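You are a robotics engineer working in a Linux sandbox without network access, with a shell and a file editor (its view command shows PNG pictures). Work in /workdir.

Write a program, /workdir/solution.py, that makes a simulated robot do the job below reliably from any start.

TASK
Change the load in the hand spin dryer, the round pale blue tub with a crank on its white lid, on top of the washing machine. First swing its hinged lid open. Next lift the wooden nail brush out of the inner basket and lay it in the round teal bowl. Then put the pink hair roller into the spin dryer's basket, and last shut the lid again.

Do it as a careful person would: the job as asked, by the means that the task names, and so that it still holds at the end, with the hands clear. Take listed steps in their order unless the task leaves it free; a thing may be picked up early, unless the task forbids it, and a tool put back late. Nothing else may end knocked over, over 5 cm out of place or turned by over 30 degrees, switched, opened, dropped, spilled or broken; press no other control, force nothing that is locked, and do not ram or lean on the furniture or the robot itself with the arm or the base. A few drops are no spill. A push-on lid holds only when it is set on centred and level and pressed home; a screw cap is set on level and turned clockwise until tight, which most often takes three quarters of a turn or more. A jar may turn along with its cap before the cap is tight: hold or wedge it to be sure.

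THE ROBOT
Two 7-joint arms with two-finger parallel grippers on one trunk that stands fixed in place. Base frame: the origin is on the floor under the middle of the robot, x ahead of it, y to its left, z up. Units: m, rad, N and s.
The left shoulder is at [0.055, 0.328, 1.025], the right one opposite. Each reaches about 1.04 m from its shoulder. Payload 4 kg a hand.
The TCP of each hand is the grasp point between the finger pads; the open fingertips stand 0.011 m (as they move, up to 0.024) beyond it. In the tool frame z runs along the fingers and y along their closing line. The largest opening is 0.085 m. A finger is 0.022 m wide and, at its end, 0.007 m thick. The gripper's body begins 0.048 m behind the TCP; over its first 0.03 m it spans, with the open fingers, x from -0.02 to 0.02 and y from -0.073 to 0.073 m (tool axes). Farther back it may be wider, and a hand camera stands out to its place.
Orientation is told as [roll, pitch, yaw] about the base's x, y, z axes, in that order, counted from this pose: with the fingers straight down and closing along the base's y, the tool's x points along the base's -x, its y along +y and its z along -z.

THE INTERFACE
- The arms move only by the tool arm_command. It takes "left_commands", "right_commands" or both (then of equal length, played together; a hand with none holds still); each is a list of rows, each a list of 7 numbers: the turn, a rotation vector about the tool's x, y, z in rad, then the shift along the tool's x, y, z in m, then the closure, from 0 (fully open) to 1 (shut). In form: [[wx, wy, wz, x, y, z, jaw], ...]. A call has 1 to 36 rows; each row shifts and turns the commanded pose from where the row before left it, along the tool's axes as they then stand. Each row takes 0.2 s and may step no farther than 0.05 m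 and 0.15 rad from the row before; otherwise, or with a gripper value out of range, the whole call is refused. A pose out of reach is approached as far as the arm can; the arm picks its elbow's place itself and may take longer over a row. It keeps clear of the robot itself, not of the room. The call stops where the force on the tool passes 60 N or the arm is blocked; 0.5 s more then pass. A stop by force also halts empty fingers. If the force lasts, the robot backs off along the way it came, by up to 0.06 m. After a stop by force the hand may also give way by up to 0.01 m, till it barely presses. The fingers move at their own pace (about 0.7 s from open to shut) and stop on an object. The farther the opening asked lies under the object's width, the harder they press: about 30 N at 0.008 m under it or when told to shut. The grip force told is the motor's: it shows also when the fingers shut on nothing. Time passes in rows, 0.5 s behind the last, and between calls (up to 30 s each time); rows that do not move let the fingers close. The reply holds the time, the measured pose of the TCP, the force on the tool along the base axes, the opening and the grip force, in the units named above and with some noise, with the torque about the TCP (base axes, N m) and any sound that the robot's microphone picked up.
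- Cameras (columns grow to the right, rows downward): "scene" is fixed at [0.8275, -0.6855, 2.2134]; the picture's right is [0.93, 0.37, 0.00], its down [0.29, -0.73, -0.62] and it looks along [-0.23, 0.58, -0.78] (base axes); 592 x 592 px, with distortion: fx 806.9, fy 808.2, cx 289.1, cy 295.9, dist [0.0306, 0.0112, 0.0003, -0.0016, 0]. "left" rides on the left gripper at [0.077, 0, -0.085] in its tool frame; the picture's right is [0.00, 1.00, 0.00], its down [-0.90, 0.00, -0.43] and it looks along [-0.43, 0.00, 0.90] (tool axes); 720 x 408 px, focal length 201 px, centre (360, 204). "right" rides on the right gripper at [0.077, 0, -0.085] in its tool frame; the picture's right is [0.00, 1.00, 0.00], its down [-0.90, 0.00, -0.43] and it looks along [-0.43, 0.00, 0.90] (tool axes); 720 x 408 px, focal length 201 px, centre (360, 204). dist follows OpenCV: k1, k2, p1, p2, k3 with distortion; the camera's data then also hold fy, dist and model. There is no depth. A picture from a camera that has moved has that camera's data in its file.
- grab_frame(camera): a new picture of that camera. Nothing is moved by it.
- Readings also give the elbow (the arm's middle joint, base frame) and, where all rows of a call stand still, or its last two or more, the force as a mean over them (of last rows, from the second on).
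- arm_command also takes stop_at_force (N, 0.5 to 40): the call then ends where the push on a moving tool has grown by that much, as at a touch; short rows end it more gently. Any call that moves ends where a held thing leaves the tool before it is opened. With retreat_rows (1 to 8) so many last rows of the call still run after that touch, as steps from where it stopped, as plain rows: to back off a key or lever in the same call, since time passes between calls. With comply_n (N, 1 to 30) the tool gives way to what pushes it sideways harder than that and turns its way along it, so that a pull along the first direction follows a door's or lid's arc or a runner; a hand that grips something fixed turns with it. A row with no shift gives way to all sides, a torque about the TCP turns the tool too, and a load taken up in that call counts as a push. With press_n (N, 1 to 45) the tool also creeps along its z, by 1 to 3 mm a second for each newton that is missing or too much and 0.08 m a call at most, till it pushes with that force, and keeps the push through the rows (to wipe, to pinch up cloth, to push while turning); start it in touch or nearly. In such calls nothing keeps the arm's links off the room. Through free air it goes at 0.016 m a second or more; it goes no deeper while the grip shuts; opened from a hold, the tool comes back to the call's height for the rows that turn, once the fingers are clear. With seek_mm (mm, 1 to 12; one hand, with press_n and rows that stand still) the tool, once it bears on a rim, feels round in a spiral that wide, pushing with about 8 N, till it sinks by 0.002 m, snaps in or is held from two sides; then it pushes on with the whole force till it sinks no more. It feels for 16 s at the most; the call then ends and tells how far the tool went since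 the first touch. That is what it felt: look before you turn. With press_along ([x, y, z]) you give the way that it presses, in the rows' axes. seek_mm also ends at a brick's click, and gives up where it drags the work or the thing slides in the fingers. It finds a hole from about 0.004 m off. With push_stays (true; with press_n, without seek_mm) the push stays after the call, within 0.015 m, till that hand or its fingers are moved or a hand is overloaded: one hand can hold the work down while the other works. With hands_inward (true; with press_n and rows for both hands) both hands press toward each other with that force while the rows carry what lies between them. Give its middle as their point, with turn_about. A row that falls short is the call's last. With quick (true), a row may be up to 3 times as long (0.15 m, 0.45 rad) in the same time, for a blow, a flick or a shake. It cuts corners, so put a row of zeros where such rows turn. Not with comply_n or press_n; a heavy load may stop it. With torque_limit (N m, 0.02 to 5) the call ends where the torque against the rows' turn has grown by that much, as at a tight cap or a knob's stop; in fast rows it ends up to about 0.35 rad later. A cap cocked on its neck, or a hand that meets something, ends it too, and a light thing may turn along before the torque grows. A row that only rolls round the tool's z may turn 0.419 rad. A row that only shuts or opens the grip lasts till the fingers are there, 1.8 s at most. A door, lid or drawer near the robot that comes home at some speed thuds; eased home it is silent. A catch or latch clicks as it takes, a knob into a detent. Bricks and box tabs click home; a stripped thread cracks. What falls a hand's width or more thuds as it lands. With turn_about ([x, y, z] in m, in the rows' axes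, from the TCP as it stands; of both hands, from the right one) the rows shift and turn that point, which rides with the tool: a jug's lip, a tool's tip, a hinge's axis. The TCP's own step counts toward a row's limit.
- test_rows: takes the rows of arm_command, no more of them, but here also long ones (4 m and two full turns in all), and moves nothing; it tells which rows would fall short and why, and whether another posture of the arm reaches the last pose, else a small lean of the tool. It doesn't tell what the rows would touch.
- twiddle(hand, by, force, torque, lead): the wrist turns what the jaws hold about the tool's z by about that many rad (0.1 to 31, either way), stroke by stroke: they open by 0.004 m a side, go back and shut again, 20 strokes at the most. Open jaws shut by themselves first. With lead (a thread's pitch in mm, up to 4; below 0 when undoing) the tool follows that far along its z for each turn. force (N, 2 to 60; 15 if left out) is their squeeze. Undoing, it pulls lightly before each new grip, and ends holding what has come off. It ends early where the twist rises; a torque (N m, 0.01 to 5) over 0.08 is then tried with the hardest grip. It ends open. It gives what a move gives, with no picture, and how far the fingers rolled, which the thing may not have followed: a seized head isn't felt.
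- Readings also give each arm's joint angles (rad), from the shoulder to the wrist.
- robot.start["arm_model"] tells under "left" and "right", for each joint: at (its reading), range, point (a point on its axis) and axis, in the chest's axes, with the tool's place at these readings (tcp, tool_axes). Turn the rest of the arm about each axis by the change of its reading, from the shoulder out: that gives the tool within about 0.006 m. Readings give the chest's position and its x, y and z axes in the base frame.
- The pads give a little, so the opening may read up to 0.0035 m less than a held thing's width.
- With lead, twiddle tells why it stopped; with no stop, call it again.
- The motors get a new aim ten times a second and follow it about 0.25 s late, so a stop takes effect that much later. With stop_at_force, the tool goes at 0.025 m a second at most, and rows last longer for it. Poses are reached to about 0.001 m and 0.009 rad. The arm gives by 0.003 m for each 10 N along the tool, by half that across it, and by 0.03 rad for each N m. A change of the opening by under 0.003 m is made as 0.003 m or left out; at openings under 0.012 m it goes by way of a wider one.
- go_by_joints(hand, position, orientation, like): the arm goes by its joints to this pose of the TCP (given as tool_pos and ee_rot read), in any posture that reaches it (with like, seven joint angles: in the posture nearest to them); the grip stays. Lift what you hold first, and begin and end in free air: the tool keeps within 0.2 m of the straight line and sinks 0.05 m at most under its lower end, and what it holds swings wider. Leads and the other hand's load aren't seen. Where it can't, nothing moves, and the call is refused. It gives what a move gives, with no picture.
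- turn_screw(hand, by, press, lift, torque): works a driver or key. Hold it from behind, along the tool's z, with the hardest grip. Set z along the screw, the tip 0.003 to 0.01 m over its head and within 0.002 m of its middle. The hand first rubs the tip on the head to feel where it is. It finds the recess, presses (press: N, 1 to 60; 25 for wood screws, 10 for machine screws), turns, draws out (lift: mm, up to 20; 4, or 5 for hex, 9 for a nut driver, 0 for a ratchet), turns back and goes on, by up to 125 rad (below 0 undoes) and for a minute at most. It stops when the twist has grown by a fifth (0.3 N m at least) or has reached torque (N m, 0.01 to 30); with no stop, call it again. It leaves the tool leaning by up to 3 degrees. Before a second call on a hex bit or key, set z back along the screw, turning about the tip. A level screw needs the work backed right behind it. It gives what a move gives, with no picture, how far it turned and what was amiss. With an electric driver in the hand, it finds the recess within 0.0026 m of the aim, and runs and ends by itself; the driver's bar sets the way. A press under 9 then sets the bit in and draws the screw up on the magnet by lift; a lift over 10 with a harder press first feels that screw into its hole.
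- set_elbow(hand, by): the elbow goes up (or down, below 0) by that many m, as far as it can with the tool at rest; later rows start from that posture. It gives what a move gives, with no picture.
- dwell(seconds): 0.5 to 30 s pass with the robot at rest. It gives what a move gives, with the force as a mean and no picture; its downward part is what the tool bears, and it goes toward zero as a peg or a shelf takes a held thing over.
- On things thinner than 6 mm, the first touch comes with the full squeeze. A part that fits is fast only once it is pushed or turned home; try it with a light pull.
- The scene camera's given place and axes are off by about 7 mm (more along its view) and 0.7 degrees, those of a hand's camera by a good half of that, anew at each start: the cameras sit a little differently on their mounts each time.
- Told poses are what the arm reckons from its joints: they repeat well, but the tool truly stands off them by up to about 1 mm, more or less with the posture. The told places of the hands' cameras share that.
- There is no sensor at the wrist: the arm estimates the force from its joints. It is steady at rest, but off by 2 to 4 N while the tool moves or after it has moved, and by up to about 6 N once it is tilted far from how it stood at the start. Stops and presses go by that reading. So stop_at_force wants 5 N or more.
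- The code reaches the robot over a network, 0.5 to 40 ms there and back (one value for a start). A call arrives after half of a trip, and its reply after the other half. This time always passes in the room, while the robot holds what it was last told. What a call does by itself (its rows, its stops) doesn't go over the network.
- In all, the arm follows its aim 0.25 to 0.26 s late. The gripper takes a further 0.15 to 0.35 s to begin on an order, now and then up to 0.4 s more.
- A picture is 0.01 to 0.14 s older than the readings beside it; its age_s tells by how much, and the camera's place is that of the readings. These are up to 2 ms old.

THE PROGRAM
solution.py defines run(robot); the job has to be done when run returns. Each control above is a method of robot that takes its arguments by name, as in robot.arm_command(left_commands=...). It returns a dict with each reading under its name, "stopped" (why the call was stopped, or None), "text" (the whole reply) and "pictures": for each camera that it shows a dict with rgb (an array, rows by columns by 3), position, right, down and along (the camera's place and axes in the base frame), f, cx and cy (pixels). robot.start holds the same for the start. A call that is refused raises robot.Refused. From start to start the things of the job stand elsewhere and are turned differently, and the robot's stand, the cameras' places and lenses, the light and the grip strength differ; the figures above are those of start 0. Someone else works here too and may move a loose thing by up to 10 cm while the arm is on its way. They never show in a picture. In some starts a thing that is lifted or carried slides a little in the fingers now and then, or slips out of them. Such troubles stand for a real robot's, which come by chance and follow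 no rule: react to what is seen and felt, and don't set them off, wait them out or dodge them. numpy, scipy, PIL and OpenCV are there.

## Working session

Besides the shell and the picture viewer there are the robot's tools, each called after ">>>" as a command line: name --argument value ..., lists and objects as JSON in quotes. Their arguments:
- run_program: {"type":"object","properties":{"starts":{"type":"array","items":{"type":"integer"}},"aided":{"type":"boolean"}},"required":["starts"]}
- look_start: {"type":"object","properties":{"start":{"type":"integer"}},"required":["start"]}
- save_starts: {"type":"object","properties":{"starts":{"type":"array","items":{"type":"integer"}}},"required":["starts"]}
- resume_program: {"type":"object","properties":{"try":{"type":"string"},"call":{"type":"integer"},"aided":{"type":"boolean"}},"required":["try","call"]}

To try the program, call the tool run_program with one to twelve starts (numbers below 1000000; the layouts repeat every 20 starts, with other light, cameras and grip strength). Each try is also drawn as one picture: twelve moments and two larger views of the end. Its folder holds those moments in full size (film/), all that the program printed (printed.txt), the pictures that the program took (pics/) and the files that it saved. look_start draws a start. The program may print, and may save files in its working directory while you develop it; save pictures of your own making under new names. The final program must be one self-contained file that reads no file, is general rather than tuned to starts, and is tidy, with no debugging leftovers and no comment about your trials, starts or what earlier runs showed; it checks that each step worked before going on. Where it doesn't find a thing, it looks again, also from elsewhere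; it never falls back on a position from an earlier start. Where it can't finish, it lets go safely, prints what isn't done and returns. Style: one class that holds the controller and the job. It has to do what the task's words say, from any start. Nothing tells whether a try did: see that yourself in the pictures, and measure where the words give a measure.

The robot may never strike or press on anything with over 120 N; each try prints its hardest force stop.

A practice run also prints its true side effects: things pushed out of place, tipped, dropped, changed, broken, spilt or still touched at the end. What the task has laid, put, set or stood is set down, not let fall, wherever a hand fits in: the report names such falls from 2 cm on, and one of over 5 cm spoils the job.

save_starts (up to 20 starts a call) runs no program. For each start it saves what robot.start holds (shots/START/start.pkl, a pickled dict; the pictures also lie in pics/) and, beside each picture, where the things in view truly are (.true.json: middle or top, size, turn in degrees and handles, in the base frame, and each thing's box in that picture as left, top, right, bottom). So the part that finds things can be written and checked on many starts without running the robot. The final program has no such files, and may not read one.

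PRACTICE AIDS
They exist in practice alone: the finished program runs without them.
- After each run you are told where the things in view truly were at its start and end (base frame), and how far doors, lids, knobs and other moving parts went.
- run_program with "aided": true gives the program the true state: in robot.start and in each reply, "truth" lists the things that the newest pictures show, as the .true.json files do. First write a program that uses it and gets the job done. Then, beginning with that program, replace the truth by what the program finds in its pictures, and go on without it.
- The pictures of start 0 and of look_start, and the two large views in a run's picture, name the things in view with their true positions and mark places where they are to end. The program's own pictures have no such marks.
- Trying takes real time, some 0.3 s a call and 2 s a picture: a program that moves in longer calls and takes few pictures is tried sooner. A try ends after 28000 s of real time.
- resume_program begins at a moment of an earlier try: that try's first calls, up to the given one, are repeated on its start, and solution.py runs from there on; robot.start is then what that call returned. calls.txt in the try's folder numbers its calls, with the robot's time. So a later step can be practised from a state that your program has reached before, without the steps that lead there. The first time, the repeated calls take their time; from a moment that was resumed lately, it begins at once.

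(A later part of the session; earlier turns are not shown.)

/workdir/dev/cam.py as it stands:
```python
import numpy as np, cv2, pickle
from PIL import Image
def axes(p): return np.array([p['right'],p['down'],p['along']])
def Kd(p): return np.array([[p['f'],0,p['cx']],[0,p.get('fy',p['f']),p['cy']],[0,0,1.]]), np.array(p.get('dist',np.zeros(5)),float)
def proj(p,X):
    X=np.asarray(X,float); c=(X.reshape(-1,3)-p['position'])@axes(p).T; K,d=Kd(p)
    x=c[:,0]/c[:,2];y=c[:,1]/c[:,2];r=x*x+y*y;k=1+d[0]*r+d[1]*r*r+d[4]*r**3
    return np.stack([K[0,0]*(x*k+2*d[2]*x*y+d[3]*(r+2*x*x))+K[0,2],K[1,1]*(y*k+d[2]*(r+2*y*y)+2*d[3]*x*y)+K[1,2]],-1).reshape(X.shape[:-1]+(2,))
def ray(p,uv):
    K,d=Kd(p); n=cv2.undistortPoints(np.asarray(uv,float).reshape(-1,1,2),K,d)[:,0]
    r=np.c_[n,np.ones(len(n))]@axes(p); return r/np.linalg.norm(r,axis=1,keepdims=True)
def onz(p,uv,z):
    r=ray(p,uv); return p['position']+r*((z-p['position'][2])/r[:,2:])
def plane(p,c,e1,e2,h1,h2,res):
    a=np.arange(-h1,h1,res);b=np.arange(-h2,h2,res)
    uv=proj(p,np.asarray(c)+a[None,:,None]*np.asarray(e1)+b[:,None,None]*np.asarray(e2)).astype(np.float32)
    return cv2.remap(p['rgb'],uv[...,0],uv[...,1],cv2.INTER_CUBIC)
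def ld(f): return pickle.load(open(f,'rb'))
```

View /workdir/dev/m.png

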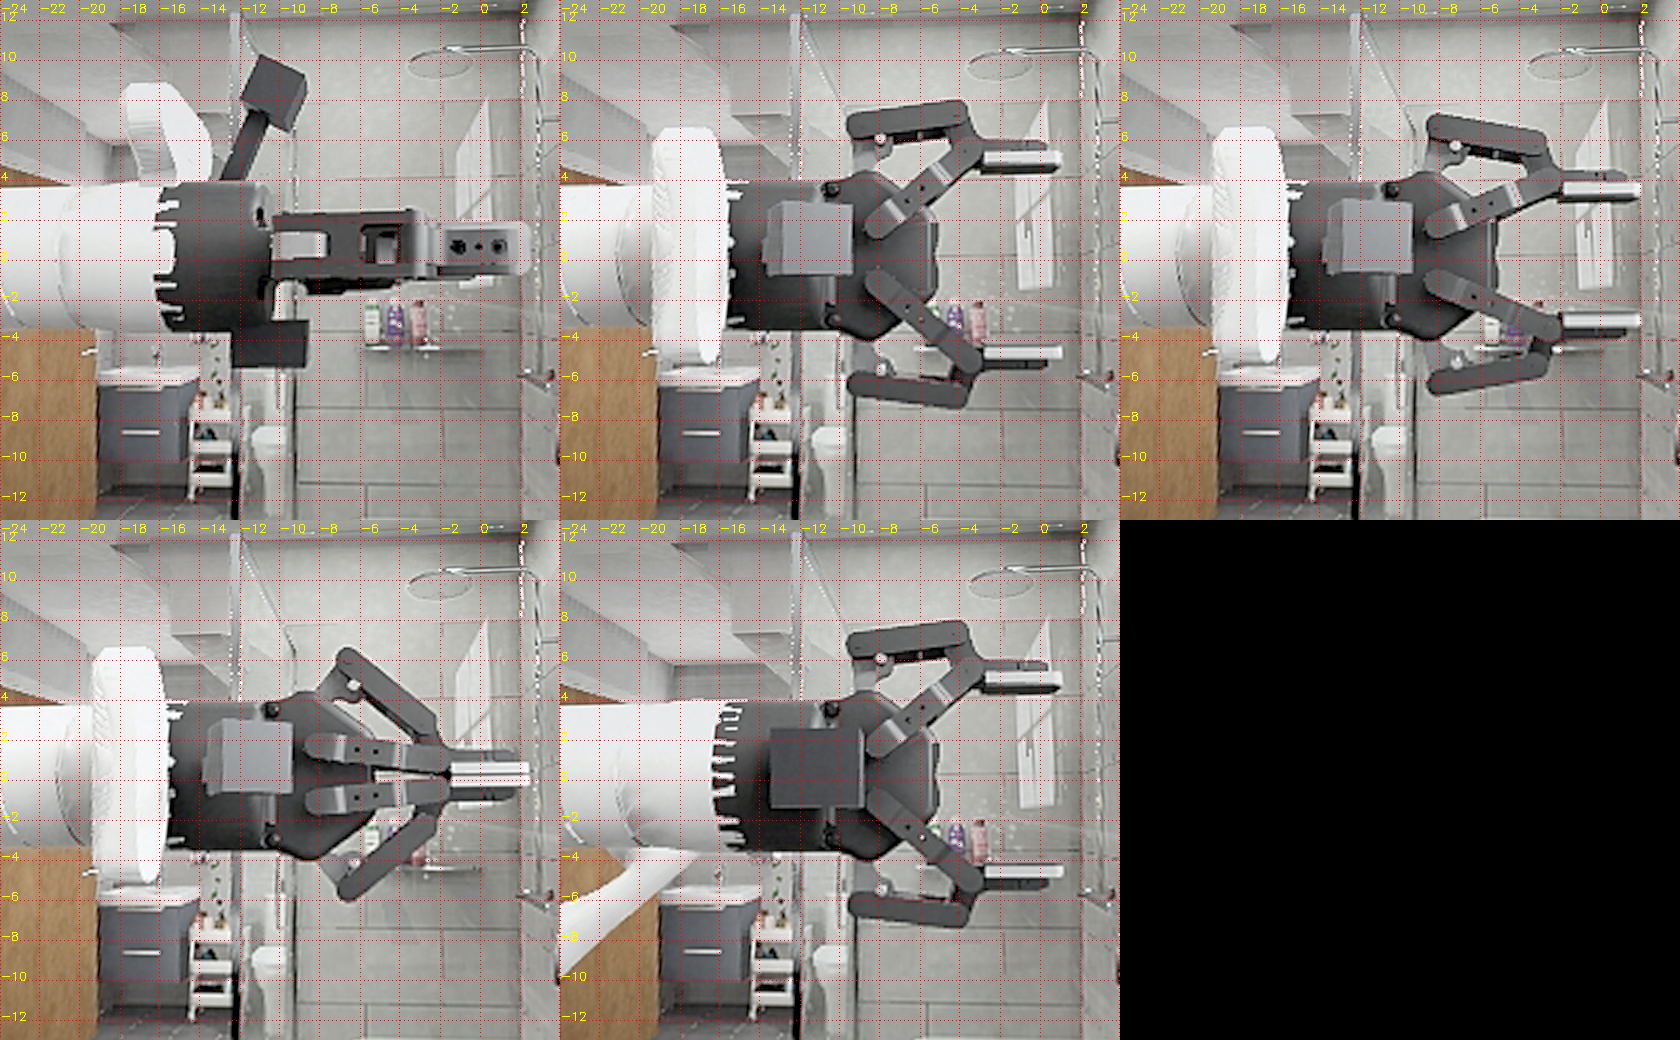

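```bash
cd /workdir; cat > dev/t2.py <<'E'
exec(open('dev/cam.py').read())
np.set_printoptions(precision=4,suppress=True)
def circ(c,r,z):
    a=np.linspace(0,2*np.pi,60); return np.c_[c[0]+r*np.cos(a),c[1]+r*np.sin(a),a*0+z]
def show(p,c,half,cs,S=480):
    u,v=proj(p,c); k=S/(2*half)
    M=np.array([[k,0,S/2-k*u],[0,k,S/2-k*v]]); a=cv2.warpAffine(p['rgb'],M,(S,S),flags=cv2.INTER_CUBIC)
    for C in cs:
        for x,y in proj(p,C)@M[:,:2].T+M[:,2]: cv2.circle(a,(int(round(x)),int(round(y))),1,(255,0,0),-1)
    return a
ims=[]
for f,h in (('runs/003_start3/shot09_left_in.pkl',125),('runs/003_start3/shot10_right_in.pkl',70),('runs/004_start8/shot03_left_in.pkl',125)):
    d=ld(f);T=d['truth'];c=T['spin dryer basket']['centre'];t=T['hand spin dryer']['foot_top_z'][0]
    ims.append(show(d['pic'],[c[0],c[1],t+.12],h,[circ(c,.118,t+.17),circ(c,.095,t+.142),circ(c,.08,t+.042),circ(c,.105,t)]))
for f,h in (('runs/004_start0/shot01_left_pre.pkl',90),('runs/004_start8/shot00_left_over.pkl',90),('runs/003_start3/shot11_scene_.pkl',55)):
    d=ld(f);T=d['truth'];c=T['mixing bowl']['centre'];t=T['mixing bowl']['foot_top_z'][0]
    ims.append(show(d['pic'],c,h,[circ(c,.069,t+.06),circ(c,.04,t+.004),circ(c,.06,t+.03)]))
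Image.fromarray(np.vstack([np.hstack(ims[:3]),np.hstack(ims[3:])])).save('dev/m.png')
a=ld('runs/004_start8/shot02_left_open.pkl')['pic']; sc=ld('runs/004_start8/shot04_scene_.pkl')['pic']
def tri(ps,uvs):
    A=0;B=0
    for p,uv in zip(ps,uvs):
        r=ray(p,uv)[0];M=np.eye(3)-np.outer(r,r);A=A+M;B=B+M@p['position']
    return np.linalg.solve(A,B)
print('sill top corner',tri([a,sc],[(110,107),(545,183)]))
p=ld('shots/2/start.pkl')['pictures']; print('tray',onz(p['left'],[(485,124),(462,185)],0.05))
E
python3 dev/t2.py
```

```text
sill top corner [0.9419 0.3487 1.3215]
tray [[0.3708 1.0102 0.05  ]
 [0.7194 0.9628 0.05  ]]
```

View /workdir/dev/m.png

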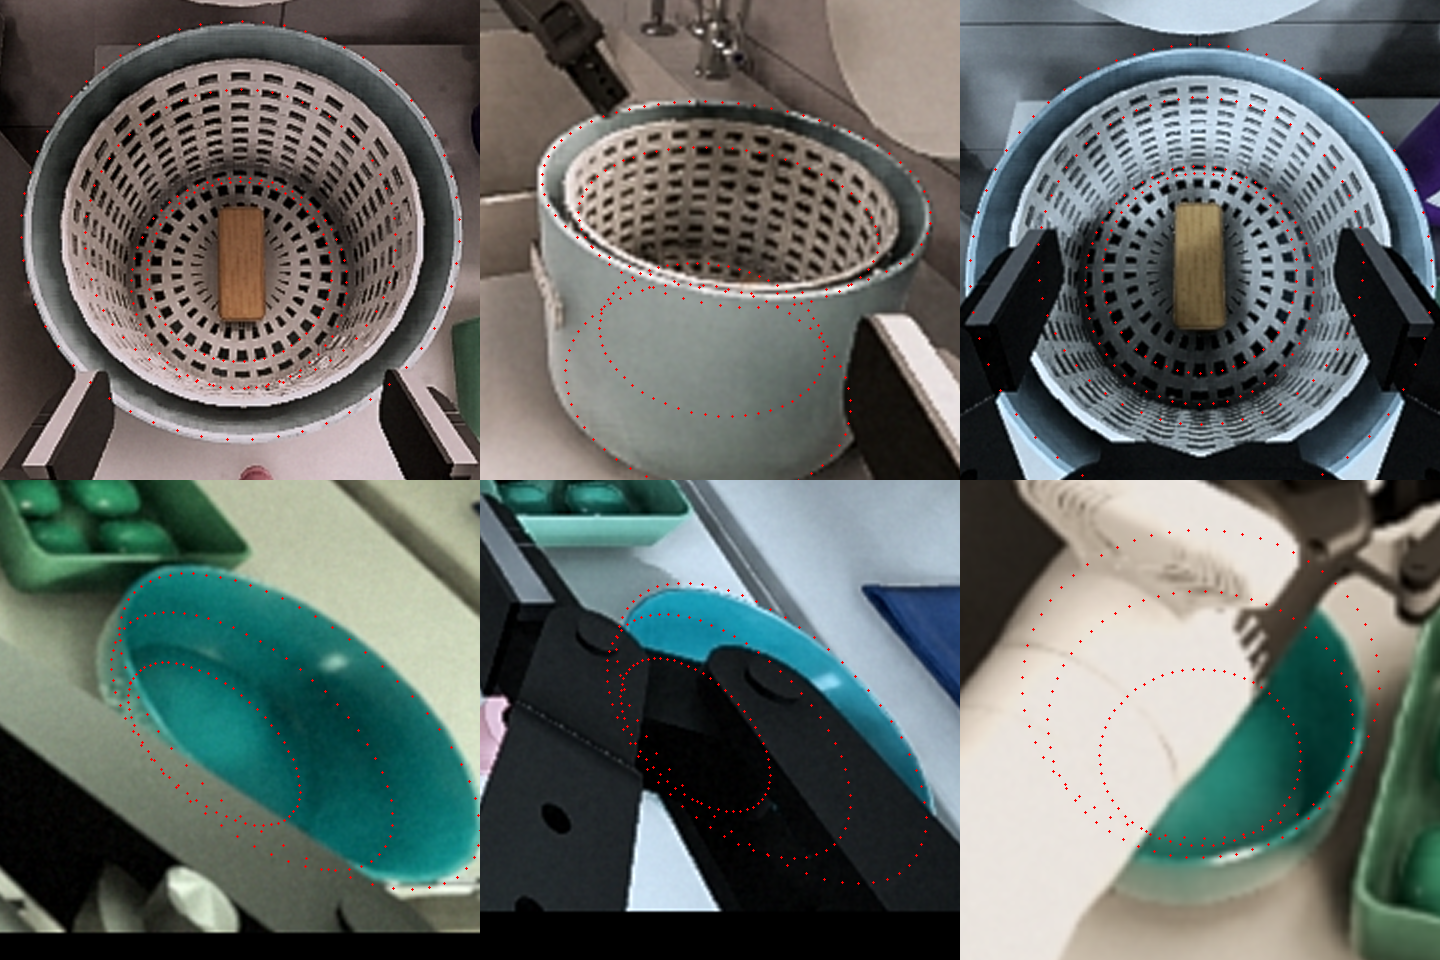

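```bash
cd /workdir; cat > dev/p_head.py <<'E'
"""Change the load of the hand spin dryer: lid open, brush to the bowl, roller in, lid shut."""

import itertools

import cv2
import numpy as np
from scipy.optimize import least_squares
from scipy.spatial import cKDTree
from scipy.spatial.transform import Rotation

DEG = np.pi / 180
AHEAD, ACROSS, UP = np.eye(3)

# The robot (m, N).
FINGERS_DOWN = np.diag([-1.0, 1.0, -1.0])
FULL_OPENING = 0.085
HALF_FINGER = 0.011
CAMERA_AT = np.array([0.077, 0.0, -0.085])
CAMERA_SQUINT = 25.5 * DEG
HAND_LENGTH = 0.309
WRIST_NEAR, WRIST_FAR = 0.265, 0.724
TOUCH, BUMP = 6.0, 10.0

# Where the search for things begins; all places and heights are then measured.
WORKTOP_HEIGHT = 0.85
SEARCH_X, SEARCH_Y = (0.42, 1.05), (-0.62, 0.62)

# The spin dryer. Heights count from the worktop. Places on the lid are given as
# (out from the hinge, along the hinge, above the hinge) with the lid shut.
TUB_RADIUS, TUB_HEIGHT = 0.118, 0.170
BASKET_RADIUS, BASKET_HEIGHT, BASKET_FLOOR = 0.095, 0.163, 0.042
HINGE_BACK, HINGE_HEIGHT = 0.124, 0.175
LID_RADIUS, LID_BOTTOM, LID_TOP = 0.118, -0.003, 0.009
TAB_ROOT, TAB_END, TAB_WIDTH, TAB_BOTTOM = 0.242, 0.266, 0.050, 0.001
TUB_PROFILE = np.array([(0, 0.042), (0.084, 0.042), (0.092, 0.164), (0.112, 0.165),
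                        (0.113, 0.171), (0.120, 0.171), (0.121, 0)])

# The bowl and the two loads. A load's long axis is its own x.
BOWL_RADIUS, BOWL_HEIGHT, BOWL_FLOOR = 0.069, 0.060, 0.006
BOWL_PROFILE = np.array([(0, 0.006), (0.046, 0.006), (0.059, 0.020), (0.066, 0.060),
                         (0.070, 0.060), (0.071, 0)])
CLUTTER_HEIGHT = 0.05
BRUSH, ROLLER = "nail brush", "hair roller"
SIZE = {BRUSH: np.array([0.095, 0.038, 0.014]), ROLLER: np.array([0.064, 0.030, 0.030])}
BRISTLES = 0.015


def turn(axis, angle):
    """Rotation matrix about an axis, or a stack of them for many angles."""
    return Rotation.from_rotvec(np.asarray(angle)[..., None] * axis).as_matrix()


def attitude(heading, lean):
    """Tool axes with the fingers leaning from straight down toward a heading, camera on top."""
    return turn(UP, heading) @ turn(ACROSS, -np.asarray(lean)) @ np.diag([1.0, -1.0, -1.0])


def length(vectors):
    return np.linalg.norm(vectors, axis=-1)


def bearing(vector):
    return np.arctan2(vector[..., 1], vector[..., 0])


def wrap(angle, period=2 * np.pi):
    return (angle + period / 2) % period - period / 2


def ring(count):
    """Level unit vectors, evenly spread."""
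    return turn(UP, np.linspace(0, 2 * np.pi, count, endpoint=False)) @ AHEAD


def combinations(*values):
    """Every combination of the values, as one array for each argument."""
    return np.array(list(itertools.product(*values)), float).T


def tip_depth(opening):
    """How far the fingertips stand beyond the TCP."""
    return np.interp(opening, [0, 0.03, 0.055, 0.07, 0.085], [0.024, 0.0235, 0.0205, 0.017, 0.011])


def hand_balls(opening):
    """The gripper, its cameras and the wrist as balls (x, y, z, radius) in the tool frame."""
    tip, half = tip_depth(opening), opening / 2
    knuckle_y = np.interp(opening, [0, 0.055, 0.085], [0.057, 0.064, 0.065])
    knuckle_z = np.interp(opening, [0, 0.055, 0.085], [-0.064, -0.081, -0.091])
    balls = [(0.078, 0, -0.099, 0.021)]
    balls += [(0.062, y, -0.148, 0.022) for y in (-0.028, 0, 0.028)]
    balls += [(0, y, -0.07, 0.021) for y in (-0.018, 0, 0.018)]
    balls += [(0.03 * x, 0.03 * y, -0.108, 0.008) for x, y, _ in ring(8)]
    balls += [(0, 0, z, 0.039) for z in np.arange(-0.125, -0.22, -0.018)]
    balls += [(0, 0, z, 0.05) for z in (-0.25, -0.28, -HAND_LENGTH)]
    balls += [(-0.052, y, z, 0.004) for y in (-0.014, 0.014) for z in (-0.086, -0.103, -0.12)]
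    for x, y in itertools.product((-1, 1), repeat=2):
        balls.append((0.008 * x, (half + 0.0035) * y, tip - 0.003, 0.0035))
        balls += [(0.005 * x, (half + 0.006) * y, tip - z, 0.006) for z in (0.013, 0.024, 0.035)]
        balls += list(np.linspace((0.008 * x, (half + 0.026) * y, tip - 0.049, 0.007),
                                  (0.008 * x, knuckle_y * y, knuckle_z, 0.007), 5))
        balls += list(np.linspace((0.013 * x, (half + 0.008) * y, tip - 0.043, 0.007),
                                  (0.013 * x, 0.013 * y, -0.08, 0.007), 4, endpoint=False))
    return np.array(balls)


def distance_to_vessel(points, foot, profile):
    """Signed distance to a round vessel given by its (radius, height) profile."""
    radius, height = length(points[..., :2] - foot[:2]), points[..., 2] - foot[2]
    nearest = np.full(radius.shape, np.inf)
    for (r0, h0), (dr, dh) in zip(profile, np.diff(profile, axis=0)):
        part = np.clip(((radius - r0) * dr + (height - h0) * dh) / (dr * dr + dh * dh), 0, 1)
        nearest = np.minimum(nearest, np.hypot(radius - r0 - part * dr, height - h0 - part * dh))
    return np.where(height < np.interp(radius, *profile.T), -nearest, nearest)


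def distance_to_block(*overhangs):
    """Signed distance to a block, from how far a point lies beyond it in each direction."""
    overhangs = np.stack(overhangs, -1)
    return length(np.maximum(overhangs, 0)) + np.minimum(overhangs.max(-1), 0)


def lid_frame(dryer):
    """Hinge point and lid axes of a dryer state (x, y, worktop height, yaw, lid angle)."""
    facing = turn(UP, dryer[..., 3])
    hinge = dryer[..., :3] + facing @ [HINGE_BACK, 0, HINGE_HEIGHT]
    return hinge, facing @ turn(ACROSS, dryer[..., 4]) @ np.diag([-1.0, -1.0, 1.0])


def load_corners(kind):
    """Points that span the coloured part of a load, in its own frame."""
    half = SIZE[kind] / 2
    if kind == ROLLER:
        return np.array([(end, y, z) for end in (-1, 1) for y, z, _ in ring(24)]) * half
    rounding = 0.006
    rim = ring(16) @ turn(UP, np.pi / 16)
    rim = np.sign(rim.round(6)) * (half - rounding) + rounding * rim
    return np.vstack([rim - half * UP, rim + half * UP])


E
cat > dev/p_motion.py <<'E'
class SpinDryerJob:
    """Controller and job. A pose is (position, axes); a step that fails raises RuntimeError."""

    def __init__(self, robot):
        self.robot = robot
        self.reading = robot.start
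        self.shoulders = {hand: np.add(robot.start["chest position"], model["point"][1])
                          for hand, model in robot.start["arm_model"].items()}
        self.hand = "left"
        self.opening = FULL_OPENING
        self.dryer = None
        self.bowl = None
        self.clutter = None
        self.loads = {}
        self.held = None

    # ---------------------------------------------------------------- the arm

    @property
    def pose(self):
        axes = Rotation.from_euler("xyz", self.reading[self.hand + "_ee_rot"]).as_matrix()
        return np.array(self.reading[self.hand + "_tool_pos"]), axes @ FINGERS_DOWN

    @property
    def width(self):
        return self.reading[self.hand + "_grip_width"]

    @property
    def shoulder(self):
        return self.shoulders[self.hand]

    @property
    def worktop(self):
        return WORKTOP_HEIGHT if self.dryer is None else self.dryer[2]

    def play(self, steps, **options):
        """Send rows at the present opening; tells whether they ran to their end."""
        closure = float(np.clip(1 - self.opening / FULL_OPENING, 0, 1))
        rows = [[*map(float, step), closure] for step in steps]
        for first in range(0, len(rows), 36):
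            command = {self.hand + "_commands": rows[first:first + 36]}
            self.reading = self.robot.arm_command(**command, **options)
            if self.reading["stopped"]:
                return False
        return True

    def set_jaws(self, opening):
        self.opening = min(opening, FULL_OPENING)
        self.play(np.zeros((1, 6)))

    def path(self, waypoints, step):
        """Close-set poses from the present one through the waypoints, all within reach."""
        places, axes = [[part] for part in self.pose]
        for place, aim in waypoints:
            swing = Rotation.from_matrix(aim @ axes[-1].T).as_rotvec()
            count = int(max(length(place - places[-1]) / step, length(swing) / 0.1)) + 1
            parts = np.arange(1, count + 1) / count
            places += list(places[-1] + parts[:, None] * (place - places[-1]))
            axes += list(turn(swing, parts) @ axes[-1])
        places = np.array(places[1:])
        return places, self.leaned_into_reach(places, np.array(axes[1:]))

    def move(self, waypoints, step=0.025, **options):
        """Go straight through the waypoints; tells whether nothing stopped the hand."""
        place, axes = self.pose
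        steps = []
        for next_place, next_axes in zip(*self.path(waypoints, step)):
            swing = Rotation.from_matrix(axes.T @ next_axes).as_rotvec()
            swing *= 0.145 / max(length(swing), 0.145)
            steps.append([*swing, *(next_place - place) @ axes])
            place, axes = next_place, axes @ turn(swing, 1.0)
        return self.play(steps, **options)

    def shift(self, by, **options):
        place, axes = self.pose
        return self.move([(place + by, axes)], **options)

    def travel(self, place, axes):
        """Go to a pose through free air, by the lowest way that keeps clear of everything."""
        here, now = self.pose
        ways = [[(place, axes)]]
        for back, height in itertools.product((0, 0.1, 0.2), (0, 0.14, 0.19, 0.23, 0.27, 0.32)):
            level = max(self.worktop + height, min(here[2], place[2]))
            over = [np.array([*p[:2], max(p[2], level)]) for p in (here, place)]
            middle = (over[0] + over[1]) / 2 - back * AHEAD
            half_turned = Rotation.from_matrix([now, axes]).mean().as_matrix()
            ways.append([(over[0], now), (middle, half_turned), (over[1], axes), (place, axes)])
        ends = np.array([here, place])
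        at_ends = self.clearance(ends, self.leaned_into_reach(ends, np.array([now, axes])))

        def shortfall(way):
            places, turned = self.path(way, 0.012)
            wanted = np.min(at_ends - 0.004 + 0.3 * length((places[:, None] - ends)[..., :2]), 1)
            tight = np.minimum(wanted, 0.03) - self.clearance(places, turned)
            return max(0, tight.max(), WRIST_NEAR - self.wrist_distance(places, turned).min())

        way = min(ways, key=shortfall)
        if shortfall(way) > 0.02:
            raise RuntimeError("there is no clear way for the hand")
        if not self.move(way) or length(self.pose[0] - place) > 0.01:
            raise RuntimeError("the hand did not get where it was sent")

    def ready_pose(self):
        side = np.sign(self.shoulder[1])
        return self.shoulder + [0.40, -0.08 * side, 0.21], attitude(-10 * DEG * side, 45 * DEG)

    def take_posture(self):
        """Bring the arm in front of the machine with the elbow up and the camera on top."""
        place, axes = self.ready_pose()
        orientation = Rotation.from_matrix(axes @ FINGERS_DOWN).as_euler("xyz")
        for posture in ({"like": [0, -0.2, 0, 1.7, 0, 0.8, 0]}, {}):
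            try:
                self.reading = self.robot.go_by_joints(hand=self.hand, position=place.tolist(),
                                                       orientation=orientation.tolist(), **posture)
                return
            except self.robot.Refused:
                continue
        self.move([(place, axes)])

    # ------------------------------------------------------ reach and clearance

    def wrist_distance(self, places, axes):
        return length(places - HAND_LENGTH * axes[..., 2] - self.shoulder)

    def leaned_into_reach(self, places, axes):
        """The axes, tipped toward the shoulder as little as the arm's length demands."""
        span = length(places - self.shoulder)
        outward = (places - self.shoulder) / span[..., None]
        allowed = (span ** 2 + HAND_LENGTH ** 2 - WRIST_FAR ** 2) / (2 * span * HAND_LENGTH)
        actual = np.sum(outward * axes[..., 2], -1)
        excess = np.arccos(np.clip(actual, -1, 1)) - np.arccos(np.clip(allowed, -1, 1))
        about = np.cross(axes[..., 2], outward)
        return turn(about, np.maximum(excess, 0) / (length(about) + 1e-9)) @ axes

    def reachable(self, places, axes):
        distance = self.wrist_distance(places, axes)
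        return (distance > WRIST_NEAR + 0.02) & (distance < WRIST_FAR + 1e-6)

    def free_space(self, points, without=None):
        """Distance of points from everything known to stand about, but for one load."""
        gaps = [points[..., 2] - self.worktop]
        if self.dryer is not None:
            gaps.append(distance_to_vessel(points, self.dryer[:3], TUB_PROFILE))
            hinge, axes = lid_frame(self.dryer)
            out, along, above = np.moveaxis((points - hinge) @ axes, -1, 0)
            radius = np.hypot(out - HINGE_BACK, along)
            thick = np.maximum(LID_BOTTOM - above, above - LID_TOP)
            gaps.append(distance_to_block(radius - LID_RADIUS, thick))
            gaps.append(distance_to_block(np.maximum(TAB_ROOT - out, out - TAB_END),
                                          abs(along) - TAB_WIDTH / 2, thick))
            gaps.append(distance_to_block(radius - 0.075, abs(above - 0.035) - 0.03))
            # Over the dryer's rear half only the height that the lid sweeps counts as free.
            gaps.append(distance_to_block(self.dryer[0] + 0.02 - points[..., 0],
                                          hinge[2] + TAB_END - points[..., 2]))
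        if self.bowl is not None:
            gaps.append(distance_to_vessel(points, self.bowl, BOWL_PROFILE))
        if self.clutter is not None:
            above = points[..., 2] - self.worktop - CLUTTER_HEIGHT
            beside = np.zeros(above.shape)
            beside[above < 0.05] = self.clutter.query(points[above < 0.05][:, :2])[0] - 0.004
            gaps.append(distance_to_block(beside, above))
        for kind, (place, axes) in self.loads.items():
            if kind != without:
                beyond = abs((points - place) @ axes) - SIZE[kind] / 2
                gaps.append(distance_to_block(*np.moveaxis(beyond, -1, 0)))
        return np.min(gaps, 0)

    def held_balls(self):
        """The load in the hand as balls in the tool frame."""
        if self.held is None:
            return np.zeros((0, 4))
        kind, place, axes = self.held
        reach, radius = SIZE[kind][0] / 2 - 0.008, SIZE[kind][1] / 2 + 0.005
        return np.array([(*place + t * axes[:, 0], radius) for t in np.linspace(-reach, reach, 7)])

    def clearance(self, places, axes, opening=None, without=None):
        """Least gap of the hand at each pose; with an opening given, of the bare hand."""
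        if opening is None:
            balls = np.vstack([hand_balls(self.width), self.held_balls()])
        else:
            balls = hand_balls(opening)
        points = places[:, None] + balls[:, :3] @ axes.transpose(0, 2, 1)
        return (self.free_space(points, without) - balls[:, 3]).min(1)

    def descent_clearance(self, places, axes, opening, kind):
        """Least gap on the way straight down to each pose, or -1 where it is out of reach."""
        gaps = np.where(self.reachable(places, axes), 1.0, -1.0)
        for height in (0, 0.015, 0.04, 0.08, 0.13):
            live = gaps > -0.01
            if live.any():
                raised = places[live] + height * UP
                leaned = self.leaned_into_reach(raised, axes[live])
                gaps[live] = np.minimum(gaps[live], self.clearance(raised, leaned, opening, kind))
        return gaps

    def floor_under(self, place):
        if length(place[:2] - self.dryer[:2]) < BASKET_RADIUS:
            return self.worktop + BASKET_FLOOR
        if self.bowl is not None and length(place[:2] - self.bowl[:2]) < BOWL_RADIUS - 0.01:
            return self.worktop + BOWL_FLOOR
        return self.worktop

    def look_at(self, target, distance, tilt, heading, extent=0.0, kind=None):
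        """Picture of a point from the free pose nearest to the wished one.

        The tilt counts from straight down. With an extent, a patch of that radius must be in sight.
        """
        farther, steeper, aside = combinations(np.arange(0, 0.17, 0.04), np.arange(-40, 41, 8) * DEG,
                                               np.arange(-60, 61, 15) * DEG)
        sight = attitude(heading + aside, tilt + steeper)[..., 2]
        axes = attitude(heading + aside, tilt + steeper + CAMERA_SQUINT)
        eyes = target - (distance + farther)[:, None] * sight
        places = eyes - axes @ CAMERA_AT
        cost = 4 * farther + abs(steeper) + 0.5 * abs(aside) + 20 * ~self.reachable(places, axes)
        cost += 200 * np.maximum(0.035 - self.clearance(places, axes), 0)
        if extent:
            patch = target + extent * ring(6)
            parts = np.linspace(0.05, 0.9, 30)[:, None, None, None]
            lines = patch + parts * (eyes[:, None] - patch)
            cost += 3 * (self.free_space(lines, kind).min(0) < 0.002).mean(1)
        best = np.argmin(cost)
        self.travel(places[best], axes[best])
        return self.snap()

E
cat > dev/p_job.py <<'E'
    # ---------------------------------------------------------------- the lid

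    def at_lid(self, angle, on_lid, on_tool, lean, aside=0.0):
        """Pose that puts a point of the tool on a point of the lid, opened by an angle."""
        hinge, lid = lid_frame(np.array([*self.dryer[:4], angle]))
        axes = attitude(self.dryer[3] + aside, lean)
        return hinge + lid @ on_lid - axes @ on_tool, axes

    def under_tab(self, angle, aside):
        """Pose with the shut fingertips bearing the tab from below."""
        lean = np.interp(angle, [0, 80 * DEG], [75 * DEG, 105 * DEG])
        aside *= np.interp(angle, [20 * DEG, 70 * DEG], [1, 0])
        return self.at_lid(angle, [TAB_END - 0.014, 0, TAB_BOTTOM],
                           [HALF_FINGER, 0, tip_depth(0)], lean, aside)

    def round_tab(self, angle):
        """Pose with the ends of the pads on the tab's two sides."""
        return self.at_lid(angle, [TAB_END - 0.010, 0, (TAB_BOTTOM + LID_TOP) / 2],
                           [0, 0, tip_depth(TAB_WIDTH) - 0.010], 105 * DEG)

    def over_tab(self, angle):
        """Pose with the shut fingertips lying on the tab from above."""
        lean = 55 * DEG
        overlap = np.interp(angle, [0, 35 * DEG], [0.03, 0.018])
        rise = overlap * np.tan(max(angle + lean - 90 * DEG, 0))
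        return self.at_lid(angle, [TAB_END - overlap, 0, LID_TOP + rise],
                           [-HALF_FINGER, 0, tip_depth(0)], lean)

    @staticmethod
    def drawn_back(pose, by):
        place, axes = pose
        return place - by * axes[:, 2], axes

    @staticmethod
    def arc(start, end):
        return np.linspace(start, end, int(abs(end - start) / (2.5 * DEG)) + 2)

    def open_lid(self):
        """Push the lid up by its tab. The tub stands loose, so a rigid grip would drag it."""
        for _ in range(4):
            self.find_dryer()
            goal = next((angle for angle in np.arange(91, 76, -1) * DEG
                         if self.wrist_distance(*self.round_tab(angle + 4 * DEG)) < WRIST_FAR), 76 * DEG)
            if self.dryer[4] > goal - 5 * DEG:
                return
            start = self.dryer[4] - 3 * DEG
            inward = np.sign(self.shoulder[1] - self.dryer[1] + 0.05 * np.sign(self.shoulder[1]))
            for aside in np.arange(0, 46, 9) * DEG * inward:
                place, axes = self.under_tab(start, aside)
                before = place - 0.04 * turn(UP, self.dryer[3] + aside) @ AHEAD
                if self.reachable(before, axes):
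                    break
            self.set_jaws(0)
            self.travel(before, axes)
            if self.dryer_moved():
                continue
            if self.move([(place, axes)], 0.004, stop_at_force=TOUCH):
                self.move([self.under_tab(a, aside) for a in self.arc(start, goal - 15 * DEG)])
                self.move([self.under_tab(a, aside) for a in self.arc(goal - 15 * DEG, goal)],
                          stop_at_force=BUMP)
                self.move([self.drawn_back(self.pose, 0.14)])
            else:
                self.move([(before, axes)])
        raise RuntimeError("the lid does not open")

    def pull_lid_forward(self, goal):
        """Draw the upright lid by the sides of its tab, letting go between strokes to ease the strain."""
        self.set_jaws(TAB_WIDTH + 0.022)
        grip = self.round_tab(self.dryer[4])
        self.travel(*self.drawn_back(grip, 0.14))
        self.move([self.drawn_back(grip, 0.05)])
        if not self.dryer_moved() and self.move([grip], 0.005, stop_at_force=TOUCH):
            for stroke in np.array_split(self.arc(self.dryer[4], goal)[1:], 2):
                self.set_jaws(TAB_WIDTH - 0.005)
                if abs(self.width - TAB_WIDTH) > 0.004:
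                    break
                self.move([self.round_tab(angle) for angle in stroke])
                self.set_jaws(TAB_WIDTH + 0.012)
            self.set_jaws(TAB_WIDTH + 0.022)
        self.move([self.drawn_back(self.pose, 0.08)])

    def shut_lid(self):
        """Draw the lid forward, then push it down from above till it rests on the tub."""
        pressed = False
        for _ in range(7):
            self.find_dryer()
            if pressed and self.dryer[4] < 2 * DEG:
                return
            if self.dryer[4] > 60 * DEG:
                self.pull_lid_forward(50 * DEG)
                continue
            start = self.dryer[4] + 8 * DEG
            self.set_jaws(0)
            self.travel(*self.drawn_back(self.over_tab(start), 0.04))
            self.move([self.over_tab(angle) for angle in self.arc(start, 3 * DEG)])
            pressed = not self.move([self.over_tab(-3 * DEG)], 0.0015, stop_at_force=TOUCH)
            self.shift(0.05 * UP - 0.02 * AHEAD)
        raise RuntimeError("the lid does not shut")

    # -------------------------------------------------------------- the loads

    def plan_set_down(self, held):
        """Best pose for setting a held load down in its vessel, and its cost."""
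        kind, place_in_hand, axes_in_hand = held
        vessel = self.bowl if kind == BRUSH else self.dryer[:3]
        outward = bearing(vessel - self.shoulder)
        offsets = (0,) if kind == BRUSH else (0, 0.015, 0.03, 0.045)
        tilts = (0, -6, 6, -12, 12, -24, 24)
        aside, tilt, offset, upright = combinations(np.arange(-75, 76, 15) * DEG, np.array(tilts) * DEG,
                                                    offsets, (0,) if kind == BRUSH else (0, 1))
        level = np.arctan2(axes_in_hand[2, 0], axes_in_hand[0, 0]) + upright * np.pi / 2
        lean = wrap(level - 25 * DEG, np.pi) + 25 * DEG + tilt
        axes = attitude(outward + aside, lean)
        depth = -(load_corners(kind) @ (axes @ axes_in_hand)[:, 2].T).min(0)
        depth += BRISTLES if kind == BRUSH else 0
        middles = vessel + offset[:, None] * (turn(UP, outward) @ AHEAD)
        middles[:, 2] = self.floor_under(vessel) + depth
        places = middles - axes @ place_in_hand
        gaps = self.descent_clearance(places, axes, SIZE[kind][1] + 0.012, kind)
        cost = self.tightness(gaps) + 0.1 * abs(aside) + 12 * tilt ** 2 + 3 * offset
        best = np.argmin(cost)
        return (places[best], axes[best]), cost[best]

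    @staticmethod
    def tightness(gaps):
        return (np.maximum(0.014 - gaps, 0) / 0.008) ** 2

    def grasp_choices(self, kind):
        """Tool poses that take a load from above, with a cost for each."""
        middle, own = self.loads[kind]
        outward = bearing(middle - self.shoulder)
        if abs(own[2, 0]) > 0.8:
            aside, lean, sink = combinations(np.arange(-90, 91, 15) * DEG, np.arange(5, 61, 5) * DEG,
                                             (0.016, 0.010))
            axes = attitude(outward + aside, lean)
            spots = middle + np.outer(SIZE[kind][0] / 2 - sink, own[:, 0] * np.sign(own[2, 0]))
            cost = 0.15 * abs(aside) + 0.5 * abs(lean - 20 * DEG) + 50 * (0.016 - sink)
            return spots - 0.008 * axes[..., 2], axes, cost
        heading = outward + wrap(bearing(own[:, 0]) - outward, np.pi)
        along = own[:, 0] * np.sign(np.cos(bearing(own[:, 0]) - heading))
        lean, offset, cant, skew = combinations(
            np.arange(-16, 49, 4) * DEG, np.linspace(-0.36, 0.36, 9) * SIZE[kind][0],
            np.array([0, -10, 10, -20, 20]) * DEG, np.array([0, -20, 20]) * DEG)
        axes = turn(turn(UP, heading) @ AHEAD, cant) @ attitude(heading + skew, lean)
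        spots = middle + np.outer(offset, along)
        spots[:, 2] = np.maximum(spots[:, 2], self.floor_under(middle) + 0.018)
        cost = 0.5 * abs(lean - 15 * DEG) + 12 * abs(offset) + 4 * abs(cant) + 5 * abs(skew)
        return spots - 0.013 * axes[..., 2], axes, cost

    def plan_grasp(self, kind):
        """The grasp and jaw opening that suit both the load's place and its vessel."""
        middle, own = self.loads[kind]
        places, axes, wish = self.grasp_choices(kind)
        plans = []
        for spare, penalty in ((0.026, 0), (0.014, 0.4)):
            opening = SIZE[kind][1] + spare
            gaps = self.descent_clearance(places, axes, opening, kind)
            cost = wish + penalty + self.tightness(gaps)
            for i in np.argsort(cost)[:15]:
                if gaps[i] > -0.004:
                    held = kind, (middle - places[i]) @ axes[i], axes[i].T @ own
                    plans.append((cost[i] + 0.5 * self.plan_set_down(held)[1], i, opening))
        if not plans:
            raise RuntimeError(f"the hand does not fit round the {kind}")
        _, best, opening = min(plans)
        return places[best], axes[best], opening

    def holds(self):
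        return self.width > 0.015 and self.reading[self.hand + "_gripper_force"] > 4

    def rise(self):
        """Go straight up till the fingers and their load are over the rim around them."""
        place = self.pose[0]
        in_tub = length(place[:2] - self.dryer[:2]) < TUB_RADIUS
        level = self.worktop + (TUB_HEIGHT if in_tub else BOWL_HEIGHT) + 0.065
        if place[2] < level:
            self.shift((level - place[2]) * UP, step=0.012)

    def pick_up(self, kind):
        place, axes, opening = self.plan_grasp(kind)
        self.set_jaws(opening)
        self.travel(place + 0.06 * UP, axes)
        if self.load_moved(kind):
            raise RuntimeError(f"the {kind} has moved")
        self.move([(place, axes)], 0.005, stop_at_force=TOUCH)
        if length(self.pose[0] - place) > 0.008:
            raise RuntimeError(f"the hand met something on its way down to the {kind}")
        self.set_jaws(0.018)
        if not self.holds():
            raise RuntimeError(f"the fingers missed the {kind}")
        middle, own = self.loads.pop(kind)
        place, axes = self.pose
        # The pads centre the load and turn it square to themselves.
        along = own[:, 0] @ axes
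        self.held = (kind, (middle - place) @ axes * [1, 0, 1],
                     turn(ACROSS, -np.arctan2(along[2], along[0])))
        self.rise()

    def check_hold(self):
        if not self.holds():
            raise RuntimeError(f"the {self.held[0]} slipped out of the fingers")

    def set_down(self, kind):
        for _ in range(4):
            self.check_hold()
            (place, axes), _ = self.plan_set_down(self.held)
            rim = BOWL_HEIGHT - BOWL_FLOOR if kind == BRUSH else TUB_HEIGHT - BASKET_FLOOR
            self.travel(place + (rim + 0.03) * UP, axes)
            if kind == BRUSH and self.bowl_moved():
                self.find_bowl()
            elif kind == ROLLER and self.dryer_moved():
                self.find_dryer()
            else:
                break
        else:
            raise RuntimeError(f"the place for the {kind} keeps moving")
        self.check_hold()
        if self.move([(place + 0.02 * UP, axes)], 0.005, stop_at_force=BUMP):
            self.move([(place - 0.012 * UP, axes)], 0.0015, stop_at_force=TOUCH)
        if self.holds() and self.pose[0][2] > place[2] + 0.035:
            self.rise()
            raise RuntimeError(f"the {kind} met something on its way down")
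        self.let_go()

    def let_go(self):
        self.held = None
        self.set_jaws(self.width + 0.014)
        self.rise()

    def arrived(self, kind):
        """Whether a load lies in its vessel, as both were last seen."""
        middle = self.loads[kind][0]
        vessel, radius, rim = ((self.bowl, BOWL_RADIUS - 0.025, BOWL_HEIGHT) if kind == BRUSH else
                               (self.dryer, BASKET_RADIUS - 0.008, BASKET_HEIGHT - 0.04))
        return length(middle[:2] - vessel[:2]) < radius and middle[2] < self.worktop + rim

    def transfer(self, kind):
        """Bring a load to its vessel, starting over from wherever it is after any mishap."""
        for _ in range(8):
            try:
                if self.held is None:
                    self.find_bowl()
                    self.find_load(kind)
                    if self.arrived(kind):
                        return
                    self.pick_up(kind)
                self.set_down(kind)
            except RuntimeError as trouble:
                print(f"Trying again: {trouble}.")
                if self.held is None or not self.holds():
                    self.let_go()
        raise RuntimeError(f"the {kind} could not be brought to its place")

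    # ---------------------------------------------------------------- the job

    def choose_hand(self):
        """Work with the arm that has the shorter way to the dryer and the bowl."""
        views = [self.develop(picture, name) for name, picture in self.robot.start["pictures"].items()]
        self.dryer, self.bowl = self.spot_dryer(views), self.spot_bowl(views)
        places = np.array([thing[:3] for thing in (self.dryer, self.bowl) if thing is not None])
        if len(places):
            self.hand = min(self.shoulders, key=lambda hand: length(places - self.shoulders[hand]).max())
        self.take_posture()

    def withdraw(self):
        """Set down whatever is still in the hand and take the hand clear."""
        if self.held is not None and self.holds():
            self.shift((self.worktop - self.pose[0][2]) * UP, step=0.003, stop_at_force=TOUCH)
            self.let_go()
        self.travel(*self.ready_pose())

    def run(self):
        steps = [("open the lid", self.open_lid),
                 ("lay the nail brush in the bowl", lambda: self.transfer(BRUSH)),
                 ("put the hair roller into the basket", lambda: self.transfer(ROLLER)),
                 ("shut the lid", self.shut_lid)]
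        try:
            self.choose_hand()
            while steps:
                steps[0][1]()
                print(f"Done: {steps.pop(0)[0]}.")
        except (RuntimeError, self.robot.Refused) as trouble:
            print(f"Giving up: {trouble}. Not done: {', '.join(name for name, _ in steps)}.")
        try:
            self.withdraw()
        except (RuntimeError, self.robot.Refused) as trouble:
            print(f"The hand is not back at rest: {trouble}.")


def run(robot):
    SpinDryerJob(robot).run()
E
cat > dev/p_truth.py <<'E'
    def develop(self, picture, name):
        return picture
    def snap(self, camera=None):
        camera = camera or self.hand
        return self.robot.grab_frame(camera=camera)["pictures"][camera]
    def spot_dryer(self, views): return true_dryer(self.robot.T)
    def spot_bowl(self, views): return true_bowl(self.robot.T)
    def find_dryer(self):
        if self.held is None: self.opening = FULL_OPENING
        self.dryer = self.spot_dryer(0)
        hinge, lid = lid_frame(self.dryer)
        a = self.dryer[4]
        if a < 20*DEG:
            self.look_at(self.dryer[:3] + TUB_HEIGHT*UP, 0.25, 10*DEG, self.dryer[3])
            self.look_at(hinge + lid @ [TAB_ROOT, 0, 0], 0.2, 50*DEG, self.dryer[3])
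        else:
            self.look_at(hinge + lid @ [0.15, 0, 0], 0.3, 70*DEG, self.dryer[3])
            self.look_at(self.dryer[:3] + TUB_HEIGHT*UP, 0.25, 35*DEG, self.dryer[3])
        self.dryer = self.spot_dryer(0)
    def dryer_moved(self):
        self.snap(); return length(self.spot_dryer(0)[:2]-self.dryer[:2])>0.006
    def bowl_moved(self):
        self.snap(); return length(self.spot_bowl(0)[:2]-self.bowl[:2])>0.006
    def find_bowl(self):
        if self.held is None: self.opening = FULL_OPENING
        self.look_at(self.bowl + BOWL_HEIGHT*UP, 0.24, 0, bearing(self.bowl - self.shoulder))
        self.bowl = self.spot_bowl(0)
    def find_load(self, kind):
        self.snap('scene')
        self.loads.pop(kind, None)
        g = true_load(self.robot.T, kind)[0]; out = bearing(g - self.shoulder)
        self.look_at(g, 0.22, 25*DEG, out + 30*DEG, 0.04, kind)
        self.look_at(g, 0.22, 0*DEG, out, 0.04, kind)
        self.loads[kind] = true_load(self.robot.T, kind)
    def load_moved(self, kind):
        self.snap(); return length(true_load(self.robot.T, kind)[0]-self.loads[kind][0])>0.006

E
cat > dev/truthlib.py <<'E'
def true_dryer(T):
    L=T['hand spin dryer lid']; P=np.array(L['pivot']); H=np.array(L['handles'][0])
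    yaw=np.arctan2(P[1]-H[1],P[0]-H[0]) if L['now']<60 else np.arctan2(-L['axis'][0],L['axis'][1])
    return np.array([P[0]-0.124*np.cos(yaw),P[1]-0.124*np.sin(yaw),P[2]-0.175,yaw,np.radians(L['now'])])
def true_bowl(T):
    b=T['mixing bowl']; return np.array([*b['centre'][:2],b['foot_top_z'][0]])
def true_load(T,kind):
    t=T[kind]; c=np.array(t['centre']); h=t['foot_top_z'][1]-t['foot_top_z'][0]
    if kind==ROLLER and h>0.055: return c,turn(ACROSS,-np.pi/2)
    return c+(0.0075*UP if kind==BRUSH else 0),turn(UP,np.radians(t['yaw']))
E
cat > dev/spy.py <<'E'


import pickle, sys, contextlib, time, traceback
np.set_printoptions(precision=4, suppress=True, linewidth=200)
class Spy:
    def __init__(s, robot):
        s.r=robot; s.Refused=robot.Refused; s.T={}; s.n=0; s.calls=0; s.start=s.note(robot.start); s.job=None
        pickle.dump(robot.start,open('start.pk','wb'))
    def note(s,r):
        for x in r.get('truth') or []: s.T[x['name']]=x
        return r
    def who(s):
        return '/'.join(f.name for f in traceback.extract_stack() if hasattr(SpinDryerJob,f.name) and f.name not in('run','play','move','snap','transfer'))
    def state(s):
        T=s.T; o=''
        if 'hand spin dryer lid' in T: d=true_dryer(T); o+=f" D{d[:3].round(3)} {T['hand spin dryer lid']['now']}"
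        for k,n in(('nail brush','N'),('hair roller','R'),('mixing bowl','B')):
            if k in T: o+=f" {n}{T[k]['centre']}"+(f"t{T[k].get('tilt')}" if T[k].get('tilt') else '')
        return o.replace(', ',' ')
    def log(s,r,extra=''):
        h=s.job.hand; s.calls+=1; s.note(r)
        z=(Rotation.from_euler('xyz',r[h+'_ee_rot']).as_matrix()@FINGERS_DOWN)[:,2]
        print(f"#{s.calls} {r['clock']} {s.who()} {extra} p{np.round(r[h+'_tool_pos'],3)} lean{np.degrees(np.arccos(-z[2])):.0f} F{np.round(r[h+'_ft_force'])} w{r[h+'_grip_width']} g{r[h+'_gripper_force']} |q{np.round(r[h+'_joint angles'],1)} e{np.round(r[h+'_elbow'],2)}|{s.state()}",'STOP '+r['stopped'] if r['stopped'] else '',*[f'{k}={v}' for k,v in r.items() if 'sound' in k or 'hear' in k or 'micro' in k])
        return r
    def arm_command(s,**k): return s.log(s.r.arm_command(**k),f"n{len(k[s.job.hand+'_commands'])}")
    def go_by_joints(s,**k): return s.log(s.r.go_by_joints(**k))
    def dwell(s,**k): return s.log(s.r.dwell(**k))
    def grab_frame(s,camera):
        r=s.note(s.r.grab_frame(camera=camera)); s.calls+=1; j=s.job; tag=s.who().replace('/look_at','').replace('/','-')
        pickle.dump(dict(pic=r['pictures'][camera],truth=dict(s.T),seen=[x['name'] for x in r.get('truth') or []],cam=camera,hand=j.hand,reading={k:v for k,v in j.reading.items() if k!='pictures'},held=j.held,dryer=j.dryer,bowl=j.bowl,loads=dict(j.loads)),open(f's{s.calls:03d}_{camera}_{tag}.pkl','wb'))
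        return r
def run(robot):
    with open('log.txt','w',buffering=1) as f, contextlib.redirect_stdout(f):
        spy=Spy(robot); job=spy.job=SpinDryerJob(spy); t=time.process_time()
        def wrapm(name,after):
            fn=getattr(job,name)
            def g(*a,**k):
                r=fn(*a,**k)
                try: print('  =',name,after(r,*a))
                except KeyError: print('  =',name,'(no truth)',r if name.endswith('moved') else (job.dryer if 'dryer' in name else job.bowl if 'bowl' in name else [(k,v[0],v[1][:,0]) for k,v in job.loads.items()]))
                return r
            setattr(job,name,g)
        wrapm('find_dryer',lambda r,*a:('err',((job.dryer-true_dryer(spy.T))*[1e3,1e3,1e3,57.3,57.3]).round(1)))
        wrapm('find_bowl',lambda r,*a:('err',((job.bowl-true_bowl(spy.T))*1e3).round(1)))
        wrapm('find_load',lambda r,k,*a:(k,'err',((job.loads[k][0]-true_load(spy.T,k)[0])*1e3).round(1),job.loads[k][1][:,0].round(2),true_load(spy.T,k)[1][:,0].round(2)))
        wrapm('plan_grasp',lambda r,k:(r[0]-job.loads[k][0],r[1][:,2].round(2),r[2],'gap',job.descent_clearance(r[0][None],r[1][None],r[2],k)))
        job.run(); print('cpu',time.process_time()-t)
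    for l in open('log.txt'):
        if l.startswith(('Trying','Giving','The hand')): print(l.strip())
E
cat dev/p_head.py dev/p_motion.py dev/p_truth.py dev/p_job.py dev/truthlib.py dev/spy.py > solution.py; python3 -c "import solution"
```

```text
(no output)
```

>>> run_program --starts '[0]' --aided true

```text
start 0: the program ran to its end; ended at 193 s after 99 calls; force stops 0; side effects: none; picture: runs/007_start0/film.png
truly, at the start (base frame, m): hand spin dryer lid middle [0.742, 0.341, 1.029], turned to -0.0 degrees (shut 0.0, open 100.0); mixing bowl middle [0.564, 0.051, 0.882], turned 3.0 degrees; hair roller middle [0.563, 0.305, 0.883], turned 104.0 degrees; spin dryer crank middle [0.708, 0.339, 1.054], turned to 0.0 degrees (shut 0.0, open 360.0); washing machine soap drawer middle [0.573, 0.309, 0.771], slid to 0.0 (shut 0.0, open 0.2); face cloth middle [0.68, -0.362, 0.857], its own corners [[0.631, -0.476, 0.855], [0.635, -0.475, 0.861], [0.626, -0.256, 0.86], [0.621, -0.256, 0.854]], 53% lying open; tumble dryer program dial middle [0.504, -0.507, 0.778], turned to -0.0 degrees (shut 0.0, open 315.0); tumble dryer water tank middle [0.577, -0.319, 0.77], slid to 0.0 (shut 0.0, open 0.2); washing machine program dial middle [0.491, 0.123, 0.778], turned to -0.0 degrees (shut 0.0, open 315.0); hand spin dryer middle [0.743, 0.341, 0.936], turned -87.0 degrees
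truly, at the end (base frame, m): hand spin dryer lid middle [0.747, 0.341, 1.029], turned to -0.0 degrees (shut 0.0, open 100.0); nail brush middle [0.564, 0.052, 0.871], turned -29.0 degrees; mixing bowl middle [0.564, 0.051, 0.882], turned 3.0 degrees; spin dryer crank middle [0.713, 0.339, 1.054], turned to 0.0 degrees (shut 0.0, open 360.0); face cloth middle [0.68, -0.362, 0.857], its own corners [[0.631, -0.476, 0.855], [0.635, -0.475, 0.861], [0.626, -0.256, 0.86], [0.621, -0.256, 0.854]], 53% lying open; tumble dryer program dial middle [0.504, -0.507, 0.778], turned to -0.0 degrees (shut 0.0, open 315.0); tumble dryer water tank middle [0.577, -0.319, 0.77], slid to 0.0 (shut 0.0, open 0.2); hand spin dryer middle [0.748, 0.341, 0.936], turned -87.0 degrees
truly, parts that move: hand spin dryer lid turns from 0 (shut) to 100 (open) degrees: -0 at the start, -0 to 93.7 on the way, -0 at the end; spin dryer crank turns from 0 (shut) to 360 (open) degrees: 0 at the start, 0 to 0 on the way, 0 at the end; washing machine soap drawer slides from 0 (shut) to 200 (open) mm: 0 at the start, 0 to 0 on the way, 0 at the end; tumble dryer program dial turns from 0 (shut) to 315 (open) degrees: -0 at the start, -0 to -0 on the way, -0 at the end; tumble dryer water tank slides from 0 (shut) to 200 (open) mm: 0 at the start, 0 to 0 on the way, 0 at the end; washing machine program dial turns from 0 (shut) to 315 (open) degrees: -0 at the start, -0 to -0 on the way, -0 at the end; spin dryer basket turns from 0 (shut) to 360 (open) degrees: -0 at the start, -0 to -0 on the way, -0 at the end; spin dryer basket turns from 0 (shut) to 360 (open) degrees: -0 at the start, -0.1 to 0.1 on the way, 0.1 at the end
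```

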